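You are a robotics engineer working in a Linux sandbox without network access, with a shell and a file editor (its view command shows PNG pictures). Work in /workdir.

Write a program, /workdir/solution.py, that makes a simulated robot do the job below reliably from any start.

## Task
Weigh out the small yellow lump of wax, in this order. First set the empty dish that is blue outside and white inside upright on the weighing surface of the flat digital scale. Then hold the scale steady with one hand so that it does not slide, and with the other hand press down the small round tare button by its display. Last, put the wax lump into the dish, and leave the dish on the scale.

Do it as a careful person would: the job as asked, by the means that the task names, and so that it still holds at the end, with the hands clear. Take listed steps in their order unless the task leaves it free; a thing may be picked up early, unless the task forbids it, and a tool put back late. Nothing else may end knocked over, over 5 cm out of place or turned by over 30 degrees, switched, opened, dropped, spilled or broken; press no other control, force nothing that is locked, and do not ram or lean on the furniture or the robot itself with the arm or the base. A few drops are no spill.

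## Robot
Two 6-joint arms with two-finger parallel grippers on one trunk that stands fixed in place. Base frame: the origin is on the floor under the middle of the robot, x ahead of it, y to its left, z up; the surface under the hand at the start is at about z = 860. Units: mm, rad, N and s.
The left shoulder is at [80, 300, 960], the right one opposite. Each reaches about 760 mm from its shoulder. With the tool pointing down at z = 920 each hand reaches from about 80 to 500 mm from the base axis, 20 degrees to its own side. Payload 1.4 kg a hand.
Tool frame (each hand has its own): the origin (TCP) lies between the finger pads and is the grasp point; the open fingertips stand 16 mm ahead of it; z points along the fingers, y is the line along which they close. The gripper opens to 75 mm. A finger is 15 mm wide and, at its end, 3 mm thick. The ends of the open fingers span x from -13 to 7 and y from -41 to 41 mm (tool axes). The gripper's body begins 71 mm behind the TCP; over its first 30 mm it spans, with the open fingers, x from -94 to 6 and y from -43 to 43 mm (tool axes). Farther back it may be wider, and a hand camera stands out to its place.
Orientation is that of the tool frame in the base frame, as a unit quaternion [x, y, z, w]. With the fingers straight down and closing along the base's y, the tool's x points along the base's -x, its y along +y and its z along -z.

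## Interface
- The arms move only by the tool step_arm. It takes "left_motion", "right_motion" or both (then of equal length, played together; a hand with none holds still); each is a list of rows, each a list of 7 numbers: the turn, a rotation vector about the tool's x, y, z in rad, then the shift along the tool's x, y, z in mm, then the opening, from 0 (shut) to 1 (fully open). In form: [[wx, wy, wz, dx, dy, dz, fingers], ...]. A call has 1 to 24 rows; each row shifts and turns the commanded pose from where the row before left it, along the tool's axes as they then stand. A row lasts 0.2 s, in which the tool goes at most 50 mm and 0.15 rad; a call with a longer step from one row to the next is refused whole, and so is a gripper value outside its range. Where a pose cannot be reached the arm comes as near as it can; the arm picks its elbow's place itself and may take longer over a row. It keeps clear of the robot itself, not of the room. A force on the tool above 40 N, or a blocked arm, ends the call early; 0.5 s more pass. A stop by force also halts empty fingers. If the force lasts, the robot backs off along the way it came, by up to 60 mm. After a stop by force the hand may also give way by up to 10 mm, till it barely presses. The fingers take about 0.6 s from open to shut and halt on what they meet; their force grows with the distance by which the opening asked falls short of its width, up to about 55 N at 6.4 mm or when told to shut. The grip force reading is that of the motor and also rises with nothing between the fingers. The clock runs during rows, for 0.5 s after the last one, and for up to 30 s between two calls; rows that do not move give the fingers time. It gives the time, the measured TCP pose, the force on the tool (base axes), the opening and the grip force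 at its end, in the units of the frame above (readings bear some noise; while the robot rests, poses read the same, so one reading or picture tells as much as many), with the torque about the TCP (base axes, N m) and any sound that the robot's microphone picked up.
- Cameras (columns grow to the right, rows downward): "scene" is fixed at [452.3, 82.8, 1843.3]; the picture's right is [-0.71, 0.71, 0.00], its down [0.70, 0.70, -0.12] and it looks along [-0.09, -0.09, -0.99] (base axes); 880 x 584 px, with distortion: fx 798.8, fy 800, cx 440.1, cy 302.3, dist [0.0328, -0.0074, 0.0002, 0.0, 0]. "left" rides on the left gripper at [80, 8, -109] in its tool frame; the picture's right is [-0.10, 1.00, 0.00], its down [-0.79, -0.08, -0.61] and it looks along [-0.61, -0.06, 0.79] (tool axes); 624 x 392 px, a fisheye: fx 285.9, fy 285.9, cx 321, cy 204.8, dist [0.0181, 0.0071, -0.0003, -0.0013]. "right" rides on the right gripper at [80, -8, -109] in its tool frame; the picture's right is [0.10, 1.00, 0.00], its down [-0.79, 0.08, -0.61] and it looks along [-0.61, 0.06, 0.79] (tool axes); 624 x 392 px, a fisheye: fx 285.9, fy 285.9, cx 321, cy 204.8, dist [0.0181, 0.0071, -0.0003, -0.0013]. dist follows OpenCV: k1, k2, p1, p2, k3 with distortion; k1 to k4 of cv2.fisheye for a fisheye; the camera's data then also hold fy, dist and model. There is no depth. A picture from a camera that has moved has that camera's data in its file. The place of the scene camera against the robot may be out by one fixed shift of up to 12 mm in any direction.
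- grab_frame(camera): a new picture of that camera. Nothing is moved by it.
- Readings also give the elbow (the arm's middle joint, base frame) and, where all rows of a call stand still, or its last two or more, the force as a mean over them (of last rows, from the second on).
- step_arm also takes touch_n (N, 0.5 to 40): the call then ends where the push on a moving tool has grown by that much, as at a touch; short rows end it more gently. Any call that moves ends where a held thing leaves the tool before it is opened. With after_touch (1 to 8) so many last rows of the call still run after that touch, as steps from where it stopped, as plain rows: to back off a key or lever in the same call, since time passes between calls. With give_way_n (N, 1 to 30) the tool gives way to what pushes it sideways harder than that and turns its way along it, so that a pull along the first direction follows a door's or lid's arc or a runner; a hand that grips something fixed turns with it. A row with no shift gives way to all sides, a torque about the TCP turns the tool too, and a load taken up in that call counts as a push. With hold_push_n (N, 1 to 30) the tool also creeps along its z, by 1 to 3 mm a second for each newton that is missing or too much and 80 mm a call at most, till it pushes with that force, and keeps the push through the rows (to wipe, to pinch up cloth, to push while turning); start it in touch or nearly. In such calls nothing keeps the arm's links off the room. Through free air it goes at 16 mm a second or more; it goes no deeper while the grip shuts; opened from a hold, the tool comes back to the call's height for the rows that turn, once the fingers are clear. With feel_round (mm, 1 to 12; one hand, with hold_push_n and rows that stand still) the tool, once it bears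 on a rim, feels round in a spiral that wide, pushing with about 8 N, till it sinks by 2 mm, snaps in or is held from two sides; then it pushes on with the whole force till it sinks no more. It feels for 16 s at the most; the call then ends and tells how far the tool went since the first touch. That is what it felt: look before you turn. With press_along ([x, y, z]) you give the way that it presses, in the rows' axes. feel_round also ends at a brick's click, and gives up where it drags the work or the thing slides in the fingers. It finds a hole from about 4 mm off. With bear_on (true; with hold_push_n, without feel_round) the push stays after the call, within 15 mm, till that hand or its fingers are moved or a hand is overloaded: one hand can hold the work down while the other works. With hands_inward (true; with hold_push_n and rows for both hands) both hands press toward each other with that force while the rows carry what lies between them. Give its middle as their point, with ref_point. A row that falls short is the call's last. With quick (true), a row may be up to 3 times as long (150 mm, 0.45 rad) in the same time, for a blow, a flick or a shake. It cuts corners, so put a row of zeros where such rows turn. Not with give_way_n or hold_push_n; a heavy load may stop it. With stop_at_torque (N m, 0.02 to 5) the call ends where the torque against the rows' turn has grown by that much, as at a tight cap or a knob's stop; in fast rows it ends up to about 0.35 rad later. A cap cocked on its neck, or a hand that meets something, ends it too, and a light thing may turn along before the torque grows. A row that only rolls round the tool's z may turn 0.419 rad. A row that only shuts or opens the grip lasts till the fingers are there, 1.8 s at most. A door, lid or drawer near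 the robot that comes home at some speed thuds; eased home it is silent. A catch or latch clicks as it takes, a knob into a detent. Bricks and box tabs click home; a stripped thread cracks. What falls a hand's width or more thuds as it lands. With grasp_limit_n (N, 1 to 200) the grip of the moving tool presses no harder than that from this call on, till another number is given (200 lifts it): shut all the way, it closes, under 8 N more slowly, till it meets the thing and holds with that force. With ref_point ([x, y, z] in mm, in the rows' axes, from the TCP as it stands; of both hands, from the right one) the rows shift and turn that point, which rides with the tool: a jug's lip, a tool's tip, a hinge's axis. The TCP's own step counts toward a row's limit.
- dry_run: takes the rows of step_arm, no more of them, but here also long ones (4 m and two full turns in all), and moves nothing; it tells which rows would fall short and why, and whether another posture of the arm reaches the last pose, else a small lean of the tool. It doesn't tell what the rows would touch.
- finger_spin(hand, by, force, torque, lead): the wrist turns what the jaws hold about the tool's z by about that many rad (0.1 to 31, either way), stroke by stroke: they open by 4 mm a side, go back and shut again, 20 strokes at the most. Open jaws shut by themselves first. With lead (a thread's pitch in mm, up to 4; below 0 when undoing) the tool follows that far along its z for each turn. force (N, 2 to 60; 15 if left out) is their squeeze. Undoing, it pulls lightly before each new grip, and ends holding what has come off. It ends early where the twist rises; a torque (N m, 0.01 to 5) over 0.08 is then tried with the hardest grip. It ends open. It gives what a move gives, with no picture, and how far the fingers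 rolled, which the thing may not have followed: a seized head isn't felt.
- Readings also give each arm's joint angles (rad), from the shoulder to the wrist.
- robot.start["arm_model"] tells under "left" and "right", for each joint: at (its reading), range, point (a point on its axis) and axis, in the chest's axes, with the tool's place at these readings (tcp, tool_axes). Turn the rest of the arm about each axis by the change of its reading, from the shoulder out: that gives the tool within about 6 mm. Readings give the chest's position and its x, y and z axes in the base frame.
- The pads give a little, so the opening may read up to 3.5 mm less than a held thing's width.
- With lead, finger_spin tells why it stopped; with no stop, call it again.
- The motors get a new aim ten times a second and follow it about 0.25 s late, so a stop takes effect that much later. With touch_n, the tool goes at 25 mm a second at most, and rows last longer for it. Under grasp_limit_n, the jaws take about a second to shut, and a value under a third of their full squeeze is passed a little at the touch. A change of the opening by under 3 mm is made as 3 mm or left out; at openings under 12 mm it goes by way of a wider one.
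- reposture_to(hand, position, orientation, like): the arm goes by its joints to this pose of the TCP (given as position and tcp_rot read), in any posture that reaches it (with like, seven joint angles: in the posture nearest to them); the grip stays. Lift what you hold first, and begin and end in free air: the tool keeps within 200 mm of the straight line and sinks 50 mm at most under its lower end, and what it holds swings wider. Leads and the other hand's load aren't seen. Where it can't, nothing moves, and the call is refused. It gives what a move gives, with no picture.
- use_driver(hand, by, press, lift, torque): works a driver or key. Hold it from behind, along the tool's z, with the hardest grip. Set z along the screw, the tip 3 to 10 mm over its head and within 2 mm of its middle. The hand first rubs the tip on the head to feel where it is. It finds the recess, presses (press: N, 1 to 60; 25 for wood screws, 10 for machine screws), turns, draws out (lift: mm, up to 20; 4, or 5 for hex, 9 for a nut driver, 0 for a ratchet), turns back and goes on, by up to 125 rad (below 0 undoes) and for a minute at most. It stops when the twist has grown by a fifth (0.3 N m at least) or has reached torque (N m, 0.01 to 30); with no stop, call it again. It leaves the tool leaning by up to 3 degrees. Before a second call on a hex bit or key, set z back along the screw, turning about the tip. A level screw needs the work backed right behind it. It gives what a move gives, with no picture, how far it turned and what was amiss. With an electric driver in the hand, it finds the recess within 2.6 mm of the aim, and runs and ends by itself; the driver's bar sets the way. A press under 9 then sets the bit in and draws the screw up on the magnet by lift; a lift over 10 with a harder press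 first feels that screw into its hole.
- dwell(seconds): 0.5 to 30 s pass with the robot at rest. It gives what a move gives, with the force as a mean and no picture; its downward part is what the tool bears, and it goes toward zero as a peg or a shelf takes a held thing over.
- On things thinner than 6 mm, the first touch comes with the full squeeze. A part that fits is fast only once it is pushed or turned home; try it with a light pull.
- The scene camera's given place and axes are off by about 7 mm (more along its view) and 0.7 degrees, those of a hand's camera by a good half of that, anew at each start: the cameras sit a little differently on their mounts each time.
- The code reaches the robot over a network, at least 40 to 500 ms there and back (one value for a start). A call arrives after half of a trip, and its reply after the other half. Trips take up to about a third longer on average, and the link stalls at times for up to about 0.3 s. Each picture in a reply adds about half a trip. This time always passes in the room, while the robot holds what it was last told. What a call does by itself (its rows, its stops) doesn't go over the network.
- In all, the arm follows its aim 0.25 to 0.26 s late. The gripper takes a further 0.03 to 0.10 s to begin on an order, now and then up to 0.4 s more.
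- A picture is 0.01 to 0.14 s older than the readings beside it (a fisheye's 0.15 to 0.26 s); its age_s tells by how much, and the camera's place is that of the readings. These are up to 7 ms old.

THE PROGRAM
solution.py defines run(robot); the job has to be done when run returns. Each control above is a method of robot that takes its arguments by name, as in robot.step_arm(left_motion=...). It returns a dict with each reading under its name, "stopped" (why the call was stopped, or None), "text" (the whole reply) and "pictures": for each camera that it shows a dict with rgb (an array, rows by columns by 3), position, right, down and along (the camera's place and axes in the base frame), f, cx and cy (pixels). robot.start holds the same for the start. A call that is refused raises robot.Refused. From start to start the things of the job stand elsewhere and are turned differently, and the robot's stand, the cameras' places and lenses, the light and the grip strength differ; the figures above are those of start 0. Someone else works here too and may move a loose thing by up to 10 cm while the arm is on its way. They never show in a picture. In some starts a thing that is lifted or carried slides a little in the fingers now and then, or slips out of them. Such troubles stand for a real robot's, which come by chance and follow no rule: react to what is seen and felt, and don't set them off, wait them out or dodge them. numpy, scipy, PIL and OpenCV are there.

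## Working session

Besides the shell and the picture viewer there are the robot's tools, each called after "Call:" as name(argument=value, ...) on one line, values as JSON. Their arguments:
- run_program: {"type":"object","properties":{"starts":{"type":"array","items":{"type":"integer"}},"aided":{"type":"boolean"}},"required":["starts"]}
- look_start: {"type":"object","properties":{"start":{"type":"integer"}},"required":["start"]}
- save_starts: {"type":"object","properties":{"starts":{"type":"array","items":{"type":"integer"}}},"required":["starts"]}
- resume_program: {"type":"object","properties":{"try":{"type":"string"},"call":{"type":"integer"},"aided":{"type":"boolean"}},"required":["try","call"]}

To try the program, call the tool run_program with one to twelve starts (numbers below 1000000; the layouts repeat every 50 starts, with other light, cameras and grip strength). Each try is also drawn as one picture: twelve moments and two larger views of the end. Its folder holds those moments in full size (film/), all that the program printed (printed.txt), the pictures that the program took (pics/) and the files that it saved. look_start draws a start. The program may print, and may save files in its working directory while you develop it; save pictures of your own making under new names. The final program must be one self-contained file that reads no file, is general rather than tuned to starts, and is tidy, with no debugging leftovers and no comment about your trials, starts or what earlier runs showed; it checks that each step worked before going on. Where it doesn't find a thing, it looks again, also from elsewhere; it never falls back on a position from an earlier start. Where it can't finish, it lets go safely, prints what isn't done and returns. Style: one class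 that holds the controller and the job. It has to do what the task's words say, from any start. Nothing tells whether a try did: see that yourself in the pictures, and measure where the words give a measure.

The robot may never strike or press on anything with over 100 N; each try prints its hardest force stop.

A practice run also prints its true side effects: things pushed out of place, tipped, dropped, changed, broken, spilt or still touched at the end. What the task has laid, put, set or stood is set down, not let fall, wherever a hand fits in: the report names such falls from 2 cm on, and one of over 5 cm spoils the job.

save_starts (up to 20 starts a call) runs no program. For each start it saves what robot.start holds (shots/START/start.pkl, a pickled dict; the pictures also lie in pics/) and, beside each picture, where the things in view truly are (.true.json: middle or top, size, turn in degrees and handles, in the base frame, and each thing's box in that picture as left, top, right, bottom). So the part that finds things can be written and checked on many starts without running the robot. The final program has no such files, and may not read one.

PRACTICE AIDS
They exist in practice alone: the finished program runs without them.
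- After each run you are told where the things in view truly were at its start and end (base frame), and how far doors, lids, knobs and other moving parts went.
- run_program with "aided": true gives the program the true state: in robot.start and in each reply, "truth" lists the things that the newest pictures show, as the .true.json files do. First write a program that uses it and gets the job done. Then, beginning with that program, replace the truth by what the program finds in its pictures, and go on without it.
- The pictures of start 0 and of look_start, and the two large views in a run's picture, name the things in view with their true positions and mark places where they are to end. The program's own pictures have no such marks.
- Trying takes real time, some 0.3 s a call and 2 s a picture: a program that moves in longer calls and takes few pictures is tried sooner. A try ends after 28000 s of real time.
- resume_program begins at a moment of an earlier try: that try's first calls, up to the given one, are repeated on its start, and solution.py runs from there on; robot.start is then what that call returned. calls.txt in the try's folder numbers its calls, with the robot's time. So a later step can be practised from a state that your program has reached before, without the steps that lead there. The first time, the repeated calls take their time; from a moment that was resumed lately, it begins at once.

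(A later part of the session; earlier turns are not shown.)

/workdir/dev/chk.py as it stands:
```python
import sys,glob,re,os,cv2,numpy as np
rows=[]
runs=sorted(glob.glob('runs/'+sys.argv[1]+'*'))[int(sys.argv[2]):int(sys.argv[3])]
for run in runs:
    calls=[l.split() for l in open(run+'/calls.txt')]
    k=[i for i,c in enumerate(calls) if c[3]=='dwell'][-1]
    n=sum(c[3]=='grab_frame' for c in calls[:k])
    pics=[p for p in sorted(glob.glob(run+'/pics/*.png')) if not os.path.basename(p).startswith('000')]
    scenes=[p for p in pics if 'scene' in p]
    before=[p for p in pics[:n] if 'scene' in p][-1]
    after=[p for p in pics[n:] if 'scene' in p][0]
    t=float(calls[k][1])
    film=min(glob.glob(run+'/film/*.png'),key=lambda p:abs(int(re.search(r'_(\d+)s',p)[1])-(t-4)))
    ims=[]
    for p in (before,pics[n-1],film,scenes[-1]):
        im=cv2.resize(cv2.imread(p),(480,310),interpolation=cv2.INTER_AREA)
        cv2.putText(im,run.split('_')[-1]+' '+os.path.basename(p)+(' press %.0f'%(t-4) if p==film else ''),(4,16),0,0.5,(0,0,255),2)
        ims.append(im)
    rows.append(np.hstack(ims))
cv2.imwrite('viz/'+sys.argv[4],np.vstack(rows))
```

Call:
run_program(starts=[1024,1025,1026,1027,1028,1029,1030,1031,1032,1033,1034,1069])

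```text
start 1024: the program ran to its end; ended at 203 s after 80 calls; force stops 0; side effects: none; picture: runs/052_start1024/film.png
truly, at the start (base frame, mm): weighing dish middle [489.0, 241.0, 875.0], turned 62.0 degrees; pigment scale pan top [493.0, -100.0, 878.0], turned -90.0 degrees; pigment scale middle [475.0, -100.0, 869.0], turned -90.0 degrees; pigment scale tare button middle [389.0, -155.0, 879.0], slid to -0.0 (shut 0.0, open 2.0); wax lump middle [587.0, -214.0, 865.0], turned 156.0 degrees; white tissue middle [697.0, -274.0, 861.0], its own corners [[668.0, -200.0, 861.0], [627.0, -312.0, 860.0], [725.0, -348.0, 860.0], [766.0, -236.0, 862.0]], 100% lying open; lilac tissue middle [699.0, -253.0, 860.0], its own corners [[677.0, -176.0, 860.0], [626.0, -284.0, 860.0], [721.0, -329.0, 860.0], [772.0, -221.0, 860.0]], 100% lying open; granite grinding slab middle [715.0, 385.0, 870.0], turned -87.0 degrees; pigment spoon middle [700.0, 225.0, 867.0], turned 5.0 degrees; pencil middle [721.0, -192.0, 863.0], turned 157.0 degrees; porcelain muller middle [635.0, 560.0, 911.0], turned -90.0 degrees; red pigment jar middle [732.0, -133.0, 917.0], turned -90.0 degrees; birch painting panel middle [730.0, -520.0, 869.0], turned -94.0 degrees; red-stained jar lid middle [697.0, -37.0, 865.0], turned 90.0 degrees; navy jar lid middle [734.0, 81.0, 865.0], turned -90.0 degrees; ochre pigment jar middle [794.0, -178.0, 918.0], turned -90.0 degrees
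truly, at the end (base frame, mm): weighing dish middle [508.0, -106.0, 893.0], turned 31.0 degrees; pigment scale pan top [493.0, -100.0, 878.0], turned -90.0 degrees; pigment scale middle [475.0, -100.0, 869.0], turned -90.0 degrees; pigment scale tare button middle [389.0, -155.0, 879.0], slid to -0.0 (shut 0.0, open 2.0); wax lump middle [511.0, -102.0, 891.0], turned -101.0 degrees; pestle middle [457.0, 729.0, 954.0], turned -34.0 degrees; mortar middle [486.0, 710.0, 905.0], turned -60.0 degrees; recipe card middle [430.0, -780.0, 860.0], its own corners [[388.0, -719.0, 860.0], [397.0, -846.0, 860.0], [472.0, -841.0, 860.0], [463.0, -714.0, 860.0]], 100% lying open; porcelain muller middle [635.0, 560.0, 911.0], turned -90.0 degrees; batch stamp middle [580.0, -720.0, 899.0], turned -90.0 degrees; birch painting panel middle [730.0, -520.0, 869.0], turned -94.0 degrees; granite grinding slab middle [715.0, 385.0, 870.0], turned -87.0 degrees
truly, parts that move: pigment scale tare button slides from 0 (shut) to 2 (open) mm: -0 at the start, -0 to 2 on the way, -0 at the end
The wax is weighed out.

start 1025: the program ran to its end; ended at 311 s after 107 calls; force stops 0; side effects: none; picture: runs/052_start1025/film.png
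truly, at the start (base frame, mm): weighing dish middle [496.0, 229.0, 875.0], turned -72.0 degrees; pigment scale pan top [550.0, -92.0, 878.0], turned -86.0 degrees; pigment scale middle [532.0, -93.0, 869.0], turned -86.0 degrees; pigment scale tare button middle [450.0, -154.0, 879.0], slid to -0.0 (shut 0.0, open 2.0); wax lump middle [462.0, -249.0, 865.0], turned -91.0 degrees; white tissue middle [797.0, -224.0, 861.0], its own corners [[768.0, -150.0, 861.0], [727.0, -262.0, 860.0], [825.0, -298.0, 860.0], [866.0, -186.0, 862.0]], 100% lying open; lilac tissue middle [799.0, -203.0, 860.0], its own corners [[777.0, -126.0, 860.0], [726.0, -234.0, 860.0], [821.0, -279.0, 860.0], [872.0, -171.0, 860.0]], 100% lying open; pigment spoon middle [800.0, 275.0, 867.0], turned 5.0 degrees; granite grinding slab middle [815.0, 435.0, 870.0], turned -87.0 degrees; recipe card middle [530.0, -730.0, 860.0], its own corners [[488.0, -669.0, 860.0], [497.0, -796.0, 860.0], [572.0, -791.0, 860.0], [563.0, -664.0, 860.0]], 100% lying open
truly, at the end (base frame, mm): weighing dish middle [567.0, -97.0, 893.0], turned -78.0 degrees; pigment scale pan top [550.0, -92.0, 878.0], turned -86.0 degrees; pigment scale middle [532.0, -93.0, 869.0], turned -86.0 degrees; pigment scale tare button middle [450.0, -154.0, 879.0], slid to -0.0 (shut 0.0, open 2.0); wax lump middle [568.0, -94.0, 891.0], turned -72.0 degrees; recipe card middle [530.0, -730.0, 860.0], its own corners [[488.0, -669.0, 860.0], [497.0, -796.0, 860.0], [572.0, -791.0, 860.0], [563.0, -664.0, 860.0]], 100% lying open; pestle middle [557.0, 779.0, 954.0], turned -34.0 degrees; mortar middle [586.0, 760.0, 905.0], turned -60.0 degrees; batch stamp middle [680.0, -670.0, 899.0], turned -90.0 degrees; porcelain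 muller middle [735.0, 610.0, 911.0], turned -90.0 degrees
truly, parts that move: pigment scale tare button slides from 0 (shut) to 2 (open) mm: -0 at the start, -0 to 2 on the way, -0 at the end
The wax is weighed out.

start 1026: the program ran to its end; ended at 217 s after 92 calls; force stops 0; side effects: none; picture: runs/052_start1026/film.png
truly, at the start (base frame, mm): weighing dish middle [551.0, 281.0, 875.0], turned 90.0 degrees; pigment scale pan top [556.0, -12.0, 878.0], turned -76.0 degrees; pigment scale middle [539.0, -16.0, 869.0], turned -76.0 degrees; pigment scale tare button middle [468.0, -90.0, 879.0], slid to -0.0 (shut 0.0, open 2.0); wax lump middle [490.0, -175.0, 865.0], turned 54.0 degrees; white tissue middle [747.0, -224.0, 861.0], its own corners [[718.0, -150.0, 861.0], [677.0, -262.0, 860.0], [775.0, -298.0, 860.0], [816.0, -186.0, 862.0]], 100% lying open; lilac tissue middle [749.0, -203.0, 860.0], its own corners [[727.0, -126.0, 860.0], [676.0, -234.0, 860.0], [771.0, -279.0, 860.0], [822.0, -171.0, 860.0]], 100% lying open; pigment spoon middle [750.0, 275.0, 867.0], turned 5.0 degrees; granite grinding slab middle [765.0, 435.0, 870.0], turned -87.0 degrees; pencil middle [771.0, -142.0, 863.0], turned 157.0 degrees; birch painting panel middle [780.0, -470.0, 869.0], turned -94.0 degrees; porcelain muller middle [685.0, 610.0, 911.0], turned -90.0 degrees; navy jar lid middle [784.0, 131.0, 865.0], turned -90.0 degrees; batch stamp middle [630.0, -670.0, 899.0], turned -90.0 degrees; recipe card middle [480.0, -730.0, 860.0], its own corners [[438.0, -669.0, 860.0], [447.0, -796.0, 860.0], [522.0, -791.0, 860.0], [513.0, -664.0, 860.0]], 100% lying open; red pigment jar middle [782.0, -83.0, 917.0], turned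 -90.0 degrees
truly, at the end (base frame, mm): weighing dish middle [570.0, -15.0, 893.0], turned 65.0 degrees; pigment scale pan top [557.0, -12.0, 878.0], turned -76.0 degrees; pigment scale middle [539.0, -16.0, 869.0], turned -76.0 degrees; pigment scale tare button middle [469.0, -90.0, 879.0], slid to -0.0 (shut 0.0, open 2.0); wax lump middle [572.0, -13.0, 891.0], turned 21.0 degrees; recipe card middle [480.0, -730.0, 860.0], its own corners [[438.0, -669.0, 860.0], [447.0, -796.0, 860.0], [522.0, -791.0, 860.0], [513.0, -664.0, 860.0]], 100% lying open; pestle middle [507.0, 779.0, 954.0], turned -34.0 degrees; mortar middle [536.0, 760.0, 905.0], turned -60.0 degrees; batch stamp middle [630.0, -670.0, 899.0], turned -90.0 degrees; porcelain muller middle [685.0, 610.0, 911.0], turned -90.0 degrees
truly, parts that move: pigment scale tare button slides from 0 (shut) to 2 (open) mm: -0 at the start, -0 to 2 on the way, -0 at the end
The wax is weighed out.

start 1027: the program ran to its end; ended at 194 s after 80 calls; force stops 0; side effects: none; picture: runs/052_start1027/film.png
truly, at the start (base frame, mm): weighing dish middle [464.0, 79.0, 875.0], turned -33.0 degrees; pigment scale pan top [543.0, -100.0, 878.0], turned -90.0 degrees; pigment scale middle [525.0, -100.0, 869.0], turned -90.0 degrees; pigment scale tare button middle [439.0, -155.0, 879.0], slid to -0.0 (shut 0.0, open 2.0); wax lump middle [571.0, -383.0, 865.0], turned 2.0 degrees; white tissue middle [747.0, -274.0, 861.0], its own corners [[718.0, -200.0, 861.0], [677.0, -312.0, 860.0], [775.0, -348.0, 860.0], [816.0, -236.0, 862.0]], 100% lying open; lilac tissue middle [749.0, -253.0, 860.0], its own corners [[727.0, -176.0, 860.0], [676.0, -284.0, 860.0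], [771.0, -329.0, 860.0], [822.0, -221.0, 860.0]], 100% lying open; granite grinding slab middle [765.0, 385.0, 870.0], turned -87.0 degrees; pigment spoon middle [750.0, 225.0, 867.0], turned 5.0 degrees; porcelain muller middle [685.0, 560.0, 911.0], turned -90.0 degrees; pencil middle [771.0, -192.0, 863.0], turned 157.0 degrees; red pigment jar middle [782.0, -133.0, 917.0], turned -90.0 degrees; mortar middle [536.0, 710.0, 905.0], turned -60.0 degrees; birch painting panel middle [780.0, -520.0, 869.0], turned -94.0 degrees; red-stained jar lid middle [747.0, -37.0, 865.0], turned 90.0 degrees; navy jar lid middle [784.0, 81.0, 865.0], turned -90.0 degrees
truly, at the end (base frame, mm): weighing dish middle [545.0, -95.0, 893.0], turned -52.0 degrees; pigment scale pan top [543.0, -100.0, 878.0], turned -90.0 degrees; pigment scale middle [525.0, -100.0, 869.0], turned -90.0 degrees; pigment scale tare button middle [439.0, -155.0, 879.0], slid to -0.0 (shut 0.0, open 2.0); wax lump middle [549.0, -94.0, 891.0], turned -58.0 degrees; pestle middle [507.0, 729.0, 954.0], turned -34.0 degrees; mortar middle [536.0, 710.0, 905.0], turned -60.0 degrees; recipe card middle [480.0, -780.0, 860.0], its own corners [[438.0, -719.0, 860.0], [447.0, -846.0, 860.0], [522.0, -841.0, 860.0], [513.0, -714.0, 860.0]], 100% lying open; porcelain muller middle [685.0, 560.0, 911.0], turned -90.0 degrees
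truly, parts that move: pigment scale tare button slides from 0 (shut) to 2 (open) mm: -0 at the start, -0 to 2 on the way, -0 at the end
The wax is weighed out.

start 1028: the program ran to its end; ended at 223 s after 89 calls; force stops 0; side effects: none; picture: runs/052_start1028/film.png
truly, at the start (base frame, mm): weighing dish middle [550.0, 208.0, 875.0], turned 163.0 degrees; pigment scale pan top [634.0, -15.0, 878.0], turned -82.0 degrees; pigment scale middle [616.0, -18.0, 869.0], turned -82.0 degrees; pigment scale tare button middle [539.0, -85.0, 879.0], slid to -0.0 (shut 0.0, open 2.0); wax lump middle [509.0, -243.0, 865.0], turned 98.0 degrees
truly, at the end (base frame, mm): weighing dish middle [632.0, -15.0, 893.0], turned 145.0 degrees; pigment scale pan top [634.0, -16.0, 878.0], turned -82.0 degrees; pigment scale middle [616.0, -18.0, 869.0], turned -82.0 degrees; pigment scale tare button middle [539.0, -85.0, 879.0], slid to -0.0 (shut 0.0, open 2.0); wax lump middle [637.0, -10.0, 891.0], turned 116.0 degrees; recipe card middle [580.0, -730.0, 860.0], its own corners [[538.0, -669.0, 860.0], [547.0, -796.0, 860.0], [622.0, -791.0, 860.0], [613.0, -664.0, 860.0]], 100% lying open; mortar middle [636.0, 760.0, 905.0], turned -60.0 degrees
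truly, parts that move: pigment scale tare button slides from 0 (shut) to 2 (open) mm: -0 at the start, -0 to 2 on the way, -0 at the end
The wax is weighed out.

start 1029: the program ran to its end; ended at 328 s after 129 calls; force stops 0; side effects: none; picture: runs/052_start1029/film.png
truly, at the start (base frame, mm): weighing dish middle [558.0, 194.0, 875.0], turned 159.0 degrees; pigment scale pan top [534.0, -100.0, 878.0], turned -69.0 degrees; pigment scale middle [517.0, -107.0, 869.0], turned -69.0 degrees; pigment scale tare button middle [457.0, -189.0, 879.0], slid to -0.0 (shut 0.0, open 2.0); wax lump middle [613.0, -264.0, 865.0], turned 64.0 degrees; white tissue middle [747.0, -224.0, 861.0], its own corners [[718.0, -150.0, 861.0], [677.0, -262.0, 860.0], [775.0, -298.0, 860.0], [816.0, -186.0, 862.0]], 100% lying open; lilac tissue middle [749.0, -203.0, 860.0], its own corners [[727.0, -126.0, 860.0], [676.0, -234.0, 860.0], [771.0, -279.0, 860.0], [822.0, -171.0, 860.0]], 100% lying open; pigment spoon middle [750.0, 275.0, 867.0], turned 5.0 degrees; granite grinding slab middle [765.0, 435.0, 870.0], turned -87.0 degrees; pencil middle [771.0, -142.0, 863.0], turned 157.0 degrees; navy jar lid middle [784.0, 131.0, 865.0], turned -90.0 degrees; birch painting panel middle [780.0, -470.0, 869.0], turned -94.0 degrees; porcelain muller middle [685.0, 610.0, 911.0], turned -90.0 degrees; batch stamp middle [630.0, -670.0, 899.0], turned -90.0 degrees; recipe card middle [480.0, -730.0, 860.0], its own corners [[438.0, -669.0, 860.0], [447.0, -796.0, 860.0], [522.0, -791.0, 860.0], [513.0, -664.0, 860.0]], 100% lying open; red pigment jar middle [782.0, -83.0, 917.0], turned -90.0 degrees
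truly, at the end (base frame, mm): weighing dish middle [538.0, -104.0, 893.0], turned 133.0 degrees; pigment scale pan top [534.0, -101.0, 878.0], turned -69.0 degrees; pigment scale middle [517.0, -107.0, 869.0], turned -69.0 degrees; pigment scale tare button middle [457.0, -190.0, 879.0], slid to -0.0 (shut 0.0, open 2.0); wax lump middle [539.0, -110.0, 891.0], turned 64.0 degrees; recipe card middle [480.0, -730.0, 860.0], its own corners [[438.0, -669.0, 860.0], [447.0, -796.0, 860.0], [522.0, -791.0, 860.0], [513.0, -664.0, 860.0]], 100% lying open; mortar middle [536.0, 760.0, 905.0], turned -60.0 degrees; batch stamp middle [630.0, -670.0, 899.0], turned -90.0 degrees; porcelain muller middle [685.0, 610.0, 911.0], turned -90.0 degrees; ink pad middle [530.0, -900.0, 868.0], turned -90.0 degrees
truly, parts that move: pigment scale tare button slides from 0 (shut) to 2 (open) mm: -0 at the start, -0 to 2 on the way, -0 at the end
Trouble: the right hand was stopped (stopped in row 3 (right hand): the held thing left the tool; the commanded pose is now the measured one).
Trouble: the right hand missed the wax.
The wax is weighed out.

start 1030: the program ran to its end; ended at 201 s after 86 calls; force stops 0; side effects: none; picture: runs/052_start1030/film.png
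truly, at the start (base frame, mm): weighing dish middle [389.0, 237.0, 875.0], turned 136.0 degrees; pigment scale pan top [461.0, -5.0, 878.0], turned -69.0 degrees; pigment scale middle [444.0, -12.0, 869.0], turned -69.0 degrees; pigment scale tare button middle [384.0, -94.0, 879.0], slid to -0.0 (shut 0.0, open 2.0); wax lump middle [441.0, -218.0, 865.0], turned -130.0 degrees; white tissue middle [697.0, -174.0, 861.0], its own corners [[668.0, -100.0, 861.0], [627.0, -212.0, 860.0], [725.0, -248.0, 860.0], [766.0, -136.0, 862.0]], 100% lying open; lilac tissue middle [699.0, -153.0, 860.0], its own corners [[677.0, -76.0, 860.0], [626.0, -184.0, 860.0], [721.0, -229.0, 860.0], [772.0, -121.0, 860.0]], 100% lying open; birch painting panel middle [730.0, -420.0, 869.0], turned -94.0 degrees; batch stamp middle [580.0, -620.0, 899.0], turned -90.0 degrees; recipe card middle [430.0, -680.0, 860.0], its own corners [[388.0, -619.0, 860.0], [397.0, -746.0, 860.0], [472.0, -741.0, 860.0], [463.0, -614.0, 860.0]], 100% lying open; pencil middle [721.0, -92.0, 863.0], turned 157.0 degrees; pigment spoon middle [700.0, 325.0, 867.0], turned 5.0 degrees; red pigment jar middle [732.0, -33.0, 917.0], turned -90.0 degrees; navy jar lid middle [734.0, 181.0, 865.0], turned -90.0 degrees
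truly, at the end (base frame, mm): weighing dish middle [476.0, -2.0, 893.0], turned 127.0 degrees; pigment scale pan top [461.0, -6.0, 878.0], turned -69.0 degrees; pigment scale middle [444.0, -12.0, 869.0], turned -69.0 degrees; pigment scale tare button middle [384.0, -95.0, 879.0], slid to -0.0 (shut 0.0, open 2.0); wax lump middle [480.0, -3.0, 891.0], turned -116.0 degrees; recipe card middle [430.0, -680.0, 860.0], its own corners [[388.0, -619.0, 860.0], [397.0, -746.0, 860.0], [472.0, -741.0, 860.0], [463.0, -614.0, 860.0]], 100% lying open; batch stamp middle [580.0, -620.0, 899.0], turned -90.0 degrees; porcelain muller middle [635.0, 660.0, 911.0], turned -90.0 degrees; ink pad middle [480.0, -850.0, 868.0], turned -90.0 degrees; granite grinding slab middle [715.0, 485.0, 870.0], turned -87.0 degrees
truly, parts that move: pigment scale tare button slides from 0 (shut) to 2 (open) mm: -0 at the start, -0 to 2 on the way, -0 at the end
The wax is weighed out.

start 1031: the program ran to its end; ended at 234 s after 93 calls; force stops 0; side effects: none; picture: runs/052_start1031/film.png
truly, at the start (base frame, mm): weighing dish middle [568.0, 272.0, 875.0], turned -97.0 degrees; pigment scale pan top [652.0, 54.0, 878.0], turned -109.0 degrees; pigment scale middle [635.0, 60.0, 869.0], turned -109.0 degrees; pigment scale tare button middle [536.0, 36.0, 879.0], slid to -0.0 (shut 0.0, open 2.0); wax lump middle [517.0, -205.0, 865.0], turned 18.0 degrees; recipe card middle [580.0, -630.0, 860.0], its own corners [[538.0, -569.0, 860.0], [547.0, -696.0, 860.0], [622.0, -691.0, 860.0], [613.0, -564.0, 860.0]], 100% lying open; batch stamp middle [730.0, -570.0, 899.0], turned -90.0 degrees
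truly, at the end (base frame, mm): weighing dish middle [658.0, 46.0, 893.0], turned -121.0 degrees; pigment scale pan top [652.0, 54.0, 878.0], turned -109.0 degrees; pigment scale middle [635.0, 60.0, 869.0], turned -109.0 degrees; pigment scale tare button middle [536.0, 36.0, 879.0], slid to -0.0 (shut 0.0, open 2.0); wax lump middle [659.0, 42.0, 891.0], turned 40.0 degrees; recipe card middle [580.0, -630.0, 860.0], its own corners [[538.0, -569.0, 860.0], [547.0, -696.0, 860.0], [622.0, -691.0, 860.0], [613.0, -564.0, 860.0]], 100% lying open; ink pad middle [630.0, -800.0, 868.0], turned -90.0 degrees; batch stamp middle [730.0, -570.0, 899.0], turned -90.0 degrees
truly, parts that move: pigment scale tare button slides from 0 (shut) to 2 (open) mm: -0 at the start, -0 to 2 on the way, -0 at the end
The wax is weighed out.

start 1032: the program ran to its end; ended at 203 s after 87 calls; force stops 0; side effects: none; picture: runs/052_start1032/film.png
truly, at the start (base frame, mm): weighing dish middle [587.0, 101.0, 875.0], turned -166.0 degrees; pigment scale pan top [545.0, -89.0, 878.0], turned -91.0 degrees; pigment scale middle [527.0, -89.0, 869.0], turned -91.0 degrees; pigment scale tare button middle [440.0, -143.0, 879.0], slid to -0.0 (shut 0.0, open 2.0); wax lump middle [584.0, -332.0, 865.0], turned 104.0 degrees; white tissue middle [747.0, -224.0, 861.0], its own corners [[718.0, -150.0, 861.0], [677.0, -262.0, 860.0], [775.0, -298.0, 860.0], [816.0, -186.0, 862.0]], 100% lying open; lilac tissue middle [749.0, -203.0, 860.0], its own corners [[727.0, -126.0, 860.0], [676.0, -234.0, 860.0], [771.0, -279.0, 860.0], [822.0, -171.0, 860.0]], 100% lying open; pigment spoon middle [750.0, 275.0, 867.0], turned 5.0 degrees; granite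 grinding slab middle [765.0, 435.0, 870.0], turned -87.0 degrees; pencil middle [771.0, -142.0, 863.0], turned 157.0 degrees; birch painting panel middle [780.0, -470.0, 869.0], turned -94.0 degrees; porcelain muller middle [685.0, 610.0, 911.0], turned -90.0 degrees; navy jar lid middle [784.0, 131.0, 865.0], turned -90.0 degrees; batch stamp middle [630.0, -670.0, 899.0], turned -90.0 degrees; recipe card middle [480.0, -730.0, 860.0], its own corners [[438.0, -669.0, 860.0], [447.0, -796.0, 860.0], [522.0, -791.0, 860.0], [513.0, -664.0, 860.0]], 100% lying open; red pigment jar middle [782.0, -83.0, 917.0], turned -90.0 degrees
truly, at the end (base frame, mm): weighing dish middle [555.0, -95.0, 893.0], turned -165.0 degrees; pigment scale pan top [544.0, -105.0, 878.0], turned -95.0 degrees; pigment scale middle [526.0, -103.0, 869.0], turned -95.0 degrees; pigment scale tare button middle [435.0, -150.0, 879.0], slid to -0.0 (shut 0.0, open 2.0); wax lump middle [561.0, -92.0, 891.0], turned 6.0 degrees; recipe card middle [480.0, -730.0, 860.0], its own corners [[438.0, -669.0, 860.0], [447.0, -796.0, 860.0], [522.0, -791.0, 860.0], [513.0, -664.0, 860.0]], 100% lying open; pestle middle [507.0, 779.0, 954.0], turned -34.0 degrees; mortar middle [536.0, 760.0, 905.0], turned -60.0 degrees; batch stamp middle [630.0, -670.0, 899.0], turned -90.0 degrees; porcelain muller middle [685.0, 610.0, 911.0], turned -90.0 degrees; ink pad middle [530.0, -900.0, 868.0], turned -90.0 degrees
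truly, parts that move: pigment scale tare button slides from 0 (shut) to 2 (open) mm: -0 at the start, -0 to 2 on the way, -0 at the end
The wax is weighed out.

start 1033: the program ran to its end; ended at 274 s after 105 calls; force stops 0; side effects: none; picture: runs/052_start1033/film.png
truly, at the start (base frame, mm): weighing dish middle [478.0, 277.0, 875.0], turned -167.0 degrees; pigment scale pan top [505.0, -42.0, 878.0], turned -83.0 degrees; pigment scale middle [487.0, -44.0, 869.0], turned -83.0 degrees; pigment scale tare button middle [408.0, -109.0, 879.0], slid to -0.0 (shut 0.0, open 2.0); wax lump middle [431.0, -284.0, 865.0], turned 165.0 degrees; mortar middle [536.0, 810.0, 905.0], turned -60.0 degrees; pestle middle [507.0, 829.0, 954.0], turned -34.0 degrees; white tissue middle [747.0, -174.0, 861.0], its own corners [[718.0, -100.0, 861.0], [677.0, -212.0, 860.0], [775.0, -248.0, 860.0], [816.0, -136.0, 862.0]], 100% lying open; lilac tissue middle [749.0, -153.0, 860.0], its own corners [[727.0, -76.0, 860.0], [676.0, -184.0, 860.0], [771.0, -229.0, 860.0], [822.0, -121.0, 860.0]], 100% lying open; porcelain muller middle [685.0, 660.0, 911.0], turned -90.0 degrees; recipe card middle [480.0, -680.0, 860.0], its own corners [[438.0, -619.0, 860.0], [447.0, -746.0, 860.0], [522.0, -741.0, 860.0], [513.0, -614.0, 860.0]], 100% lying open; batch stamp middle [630.0, -620.0, 899.0], turned -90.0 degrees; birch painting panel middle [780.0, -420.0, 869.0], turned -94.0 degrees; pencil middle [771.0, -92.0, 863.0], turned 157.0 degrees; granite grinding slab middle [765.0, 485.0, 870.0], turned -87.0 degrees
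truly, at the end (base frame, mm): weighing dish middle [522.0, -49.0, 893.0], turned 161.0 degrees; pigment scale pan top [505.0, -42.0, 878.0], turned -83.0 degrees; pigment scale middle [487.0, -44.0, 869.0], turned -83.0 degrees; pigment scale tare button middle [408.0, -109.0, 879.0], slid to -0.0 (shut 0.0, open 2.0); wax lump middle [524.0, -46.0, 891.0], turned -166.0 degrees; recipe card middle [480.0, -680.0, 860.0], its own corners [[438.0, -619.0, 860.0], [447.0, -746.0, 860.0], [522.0, -741.0, 860.0], [513.0, -614.0, 860.0]], 100% lying open; batch stamp middle [630.0, -620.0, 899.0], turned -90.0 degrees; ink pad middle [530.0, -850.0, 868.0], turned -90.0 degrees; porcelain muller middle [685.0, 660.0, 911.0], turned -90.0 degrees
truly, parts that move: pigment scale tare button slides from 0 (shut) to 2 (open) mm: -0 at the start, -0 to 2 on the way, -0 at the end
The wax is weighed out.

start 1034: the program ran to its end; ended at 216 s after 87 calls; force stops 0; side effects: none; picture: runs/052_start1034/film.png
truly, at the start (base frame, mm): weighing dish middle [635.0, 234.0, 875.0], turned 100.0 degrees; pigment scale pan top [603.0, 43.0, 878.0], turned -109.0 degrees; pigment scale middle [586.0, 49.0, 869.0], turned -109.0 degrees; pigment scale tare button middle [487.0, 25.0, 879.0], slid to -0.0 (shut 0.0, open 2.0); wax lump middle [585.0, -185.0, 865.0], turned -61.0 degrees; recipe card middle [580.0, -630.0, 860.0], its own corners [[538.0, -569.0, 860.0], [547.0, -696.0, 860.0], [622.0, -691.0, 860.0], [613.0, -564.0, 860.0]], 100% lying open; batch stamp middle [730.0, -570.0, 899.0], turned -90.0 degrees
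truly, at the end (base frame, mm): weighing dish middle [607.0, 37.0, 893.0], turned 87.0 degrees; pigment scale pan top [603.0, 43.0, 878.0], turned -109.0 degrees; pigment scale middle [586.0, 49.0, 869.0], turned -109.0 degrees; pigment scale tare button middle [487.0, 25.0, 879.0], slid to -0.0 (shut 0.0, open 2.0); wax lump middle [623.0, 49.0, 891.0], turned -164.0 degrees; recipe card middle [580.0, -630.0, 860.0], its own corners [[538.0, -569.0, 860.0], [547.0, -696.0, 860.0], [622.0, -691.0, 860.0], [613.0, -564.0, 860.0]], 100% lying open; ink pad middle [630.0, -800.0, 868.0], turned -90.0 degrees; batch stamp middle [730.0, -570.0, 899.0], turned -90.0 degrees
truly, parts that move: pigment scale tare button slides from 0 (shut) to 2 (open) mm: -0 at the start, -0 to 2 on the way, -0 at the end
The wax is weighed out.

start 1069: the program ran to its end; ended at 199 s after 88 calls; force stops 0; side effects: none; picture: runs/052_start1069/film.png
truly, at the start (base frame, mm): weighing dish middle [417.0, 44.0, 875.0], turned 32.0 degrees; pigment scale pan top [459.0, -164.0, 878.0], turned -87.0 degrees; pigment scale middle [441.0, -165.0, 869.0], turned -87.0 degrees; pigment scale tare button middle [358.0, -224.0, 879.0], slid to -0.0 (shut 0.0, open 2.0); wax lump middle [583.0, -185.0, 865.0], turned -53.0 degrees; white tissue middle [697.0, -274.0, 861.0], its own corners [[668.0, -200.0, 861.0], [627.0, -312.0, 860.0], [725.0, -348.0, 860.0], [766.0, -236.0, 862.0]], 100% lying open; lilac tissue middle [699.0, -253.0, 860.0], its own corners [[677.0, -176.0, 860.0], [626.0, -284.0, 860.0], [721.0, -329.0, 860.0], [772.0, -221.0, 860.0]], 100% lying open; granite grinding slab middle [715.0, 385.0, 870.0], turned -87.0 degrees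; pigment spoon middle [700.0, 225.0, 867.0], turned 5.0 degrees; pencil middle [721.0, -192.0, 863.0], turned 157.0 degrees; porcelain muller middle [635.0, 560.0, 911.0], turned -90.0 degrees; red pigment jar middle [732.0, -133.0, 917.0], turned -90.0 degrees; red-stained jar lid middle [697.0, -37.0, 865.0], turned 90.0 degrees; birch painting panel middle [730.0, -520.0, 869.0], turned -94.0 degrees; navy jar lid middle [734.0, 81.0, 865.0], turned -90.0 degrees; ochre pigment jar middle [794.0, -178.0, 918.0], turned -90.0 degrees
truly, at the end (base frame, mm): weighing dish middle [458.0, -165.0, 893.0], turned 1.0 degrees; pigment scale pan top [459.0, -164.0, 878.0], turned -87.0 degrees; pigment scale middle [441.0, -165.0, 869.0], turned -87.0 degrees; pigment scale tare button middle [358.0, -224.0, 879.0], slid to -0.0 (shut 0.0, open 2.0); wax lump middle [456.0, -161.0, 891.0], turned -69.0 degrees; pestle middle [457.0, 729.0, 954.0], turned -34.0 degrees; mortar middle [486.0, 710.0, 905.0], turned -60.0 degrees; recipe card middle [430.0, -780.0, 860.0], its own corners [[388.0, -719.0, 860.0], [397.0, -846.0, 860.0], [472.0, -841.0, 860.0], [463.0, -714.0, 860.0]], 100% lying open; porcelain muller middle [635.0, 560.0, 911.0], turned -90.0 degrees; batch stamp middle [580.0, -720.0, 899.0], turned -90.0 degrees; granite grinding slab middle [715.0, 385.0, 870.0], turned -87.0 degrees; birch painting panel middle [730.0, -520.0, 869.0], turned -94.0 degrees; dish of linseed oil middle [745.0, 565.0, 875.0], turned -90.0 degrees
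truly, parts that move: pigment scale tare button slides from 0 (shut) to 2 (open) mm: -0 at the start, -0 to 2 on the way, -0 at the end
The wax is weighed out.
```

```bash
cd /workdir; python3 dev/chk.py 052 0 6 a.png; python3 dev/chk.py 052 6 12 b.png; cat runs/052_start1032/calls.txt | cut -c1-200 | head -100; ls runs/052_start1032 runs/052_start1032/film runs/052_start1032/pics; cat dev/us.py
```

```text
1 1.9 s step_arm
2 5.4 s step_arm
3 7.2 s step_arm
4 10.6 s step_arm
5 10.7 s grab_frame
6 16.1 s step_arm
7 21.6 s step_arm
8 25.2 s step_arm
9 25.2 s grab_frame
10 27.3 s step_arm
11 27.4 s grab_frame
12 29.0 s step_arm
13 33.1 s step_arm
14 33.2 s grab_frame
15 37.0 s step_arm
16 38.9 s step_arm
17 40.1 s step_arm
18 43.0 s step_arm
19 45.2 s step_arm
20 47.4 s step_arm
21 49.0 s step_arm
22 51.2 s step_arm
23 51.5 s grab_frame
24 56.4 s step_arm
25 56.5 s grab_frame
26 63.7 s step_arm
27 65.3 s step_arm
28 66.9 s step_arm
29 68.1 s step_arm
30 73.6 s step_arm
31 78.2 s step_arm
32 78.3 s grab_frame
33 84.8 s step_arm
34 90.2 s step_arm
35 91.8 s step_arm
36 91.9 s grab_frame
37 94.5 s step_arm
38 94.6 s grab_frame
39 97.1 s step_arm
40 100.5 s step_arm
41 105.3 s step_arm
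42 110.0 s step_arm
43 110.0 s grab_frame
44 112.6 s step_arm
45 112.7 s grab_frame
46 115.3 s step_arm
47 118.7 s step_arm
48 120.3 s step_arm
49 121.8 s step_arm
50 123.3 s dwell
51 124.8 s step_arm
52 129.6 s step_arm
53 131.3 s step_arm
54 132.7 s step_arm
55 138.2 s step_arm
56 139.8 s step_arm
57 139.8 s grab_frame
58 146.0 s step_arm
59 151.6 s step_arm
60 155.2 s step_arm
61 155.3 s grab_frame
62 157.0 s step_arm
63 157.0 s grab_frame
64 158.9 s step_arm
65 162.5 s step_arm
66 164.3 s step_arm
67 164.4 s grab_frame
68 166.9 s step_arm
69 168.3 s step_arm
70 169.7 s step_arm
71 171.3 s step_arm
72 172.5 s step_arm
73 175.3 s step_arm
74 177.9 s step_arm
75 180.6 s step_arm
76 182.2 s step_arm
77 184.0 s step_arm
78 185.8 s step_arm
79 185.9 s grab_frame
80 188.5 s step_arm
81 191.9 s step_arm
82 193.5 s step_arm
83 195.2 s step_arm
84 196.4 s step_arm
85 201.8 s step_arm
86 202.6 s step_arm
87 202.7 s grab_frame
runs/052_start1032:
calls.txt
film
film.png
pics
printed.txt
solution.py

runs/052_start1032/film:
00_0s.png
01_11s.png
02_27s.png
03_39s.png
04_56s.png
05_78s.png
06_97s.png
07_119s.png
08_140s.png
09_163s.png
10_192s.png
11_203s.png

runs/052_start1032/pics:
000_left.json
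000_left.png
000_right.json
000_right.png
000_scene.json
000_scene.png
007_scene.json
007_scene.png
013_left.json
013_left.png
016_left.json
016_left.png
020_left.json
020_left.png
032_left.json
032_left.png
035_left.json
035_left.png
044_scene.json
044_scene.png
050_left.json
050_left.png
052_left.json
052_left.png
059_right.json
059_right.png
062_right.json
062_right.png
077_scene.json
077_scene.png
082_right.json
082_right.png
084_right.json
084_right.png
089_right.json
089_right.png
103_right.json
103_right.png
113_scene.json
113_scene.png
import sys,cv2,glob,os,numpy as np,json
ims=[]
for spec in sys.argv[1:]:
    pre,a,b=spec.split(':');run=sorted(glob.glob('runs/'+pre+'*'))[0]
    for f in sorted(glob.glob(run+'/pics/*.png')):
        n=int(os.path.basename(f)[:3])
        if int(a)<=n<=int(b):
            im=cv2.imread(f)
            im=cv2.resize(im,(380,280),interpolation=cv2.INTER_AREA) if 'scene' in f else im[20:300,130:510].copy()
            cv2.putText(im,'%s %s'%(pre[9:],os.path.basename(f)[:5]),(4,16),0,0.5,(0,0,255),2);ims.append(im)
while len(ims)%5: ims.append(ims[0]*0)
cv2.imwrite('viz/a.png',np.vstack([np.hstack(ims[i:i+5]) for i in range(0,len(ims),5)]))
```

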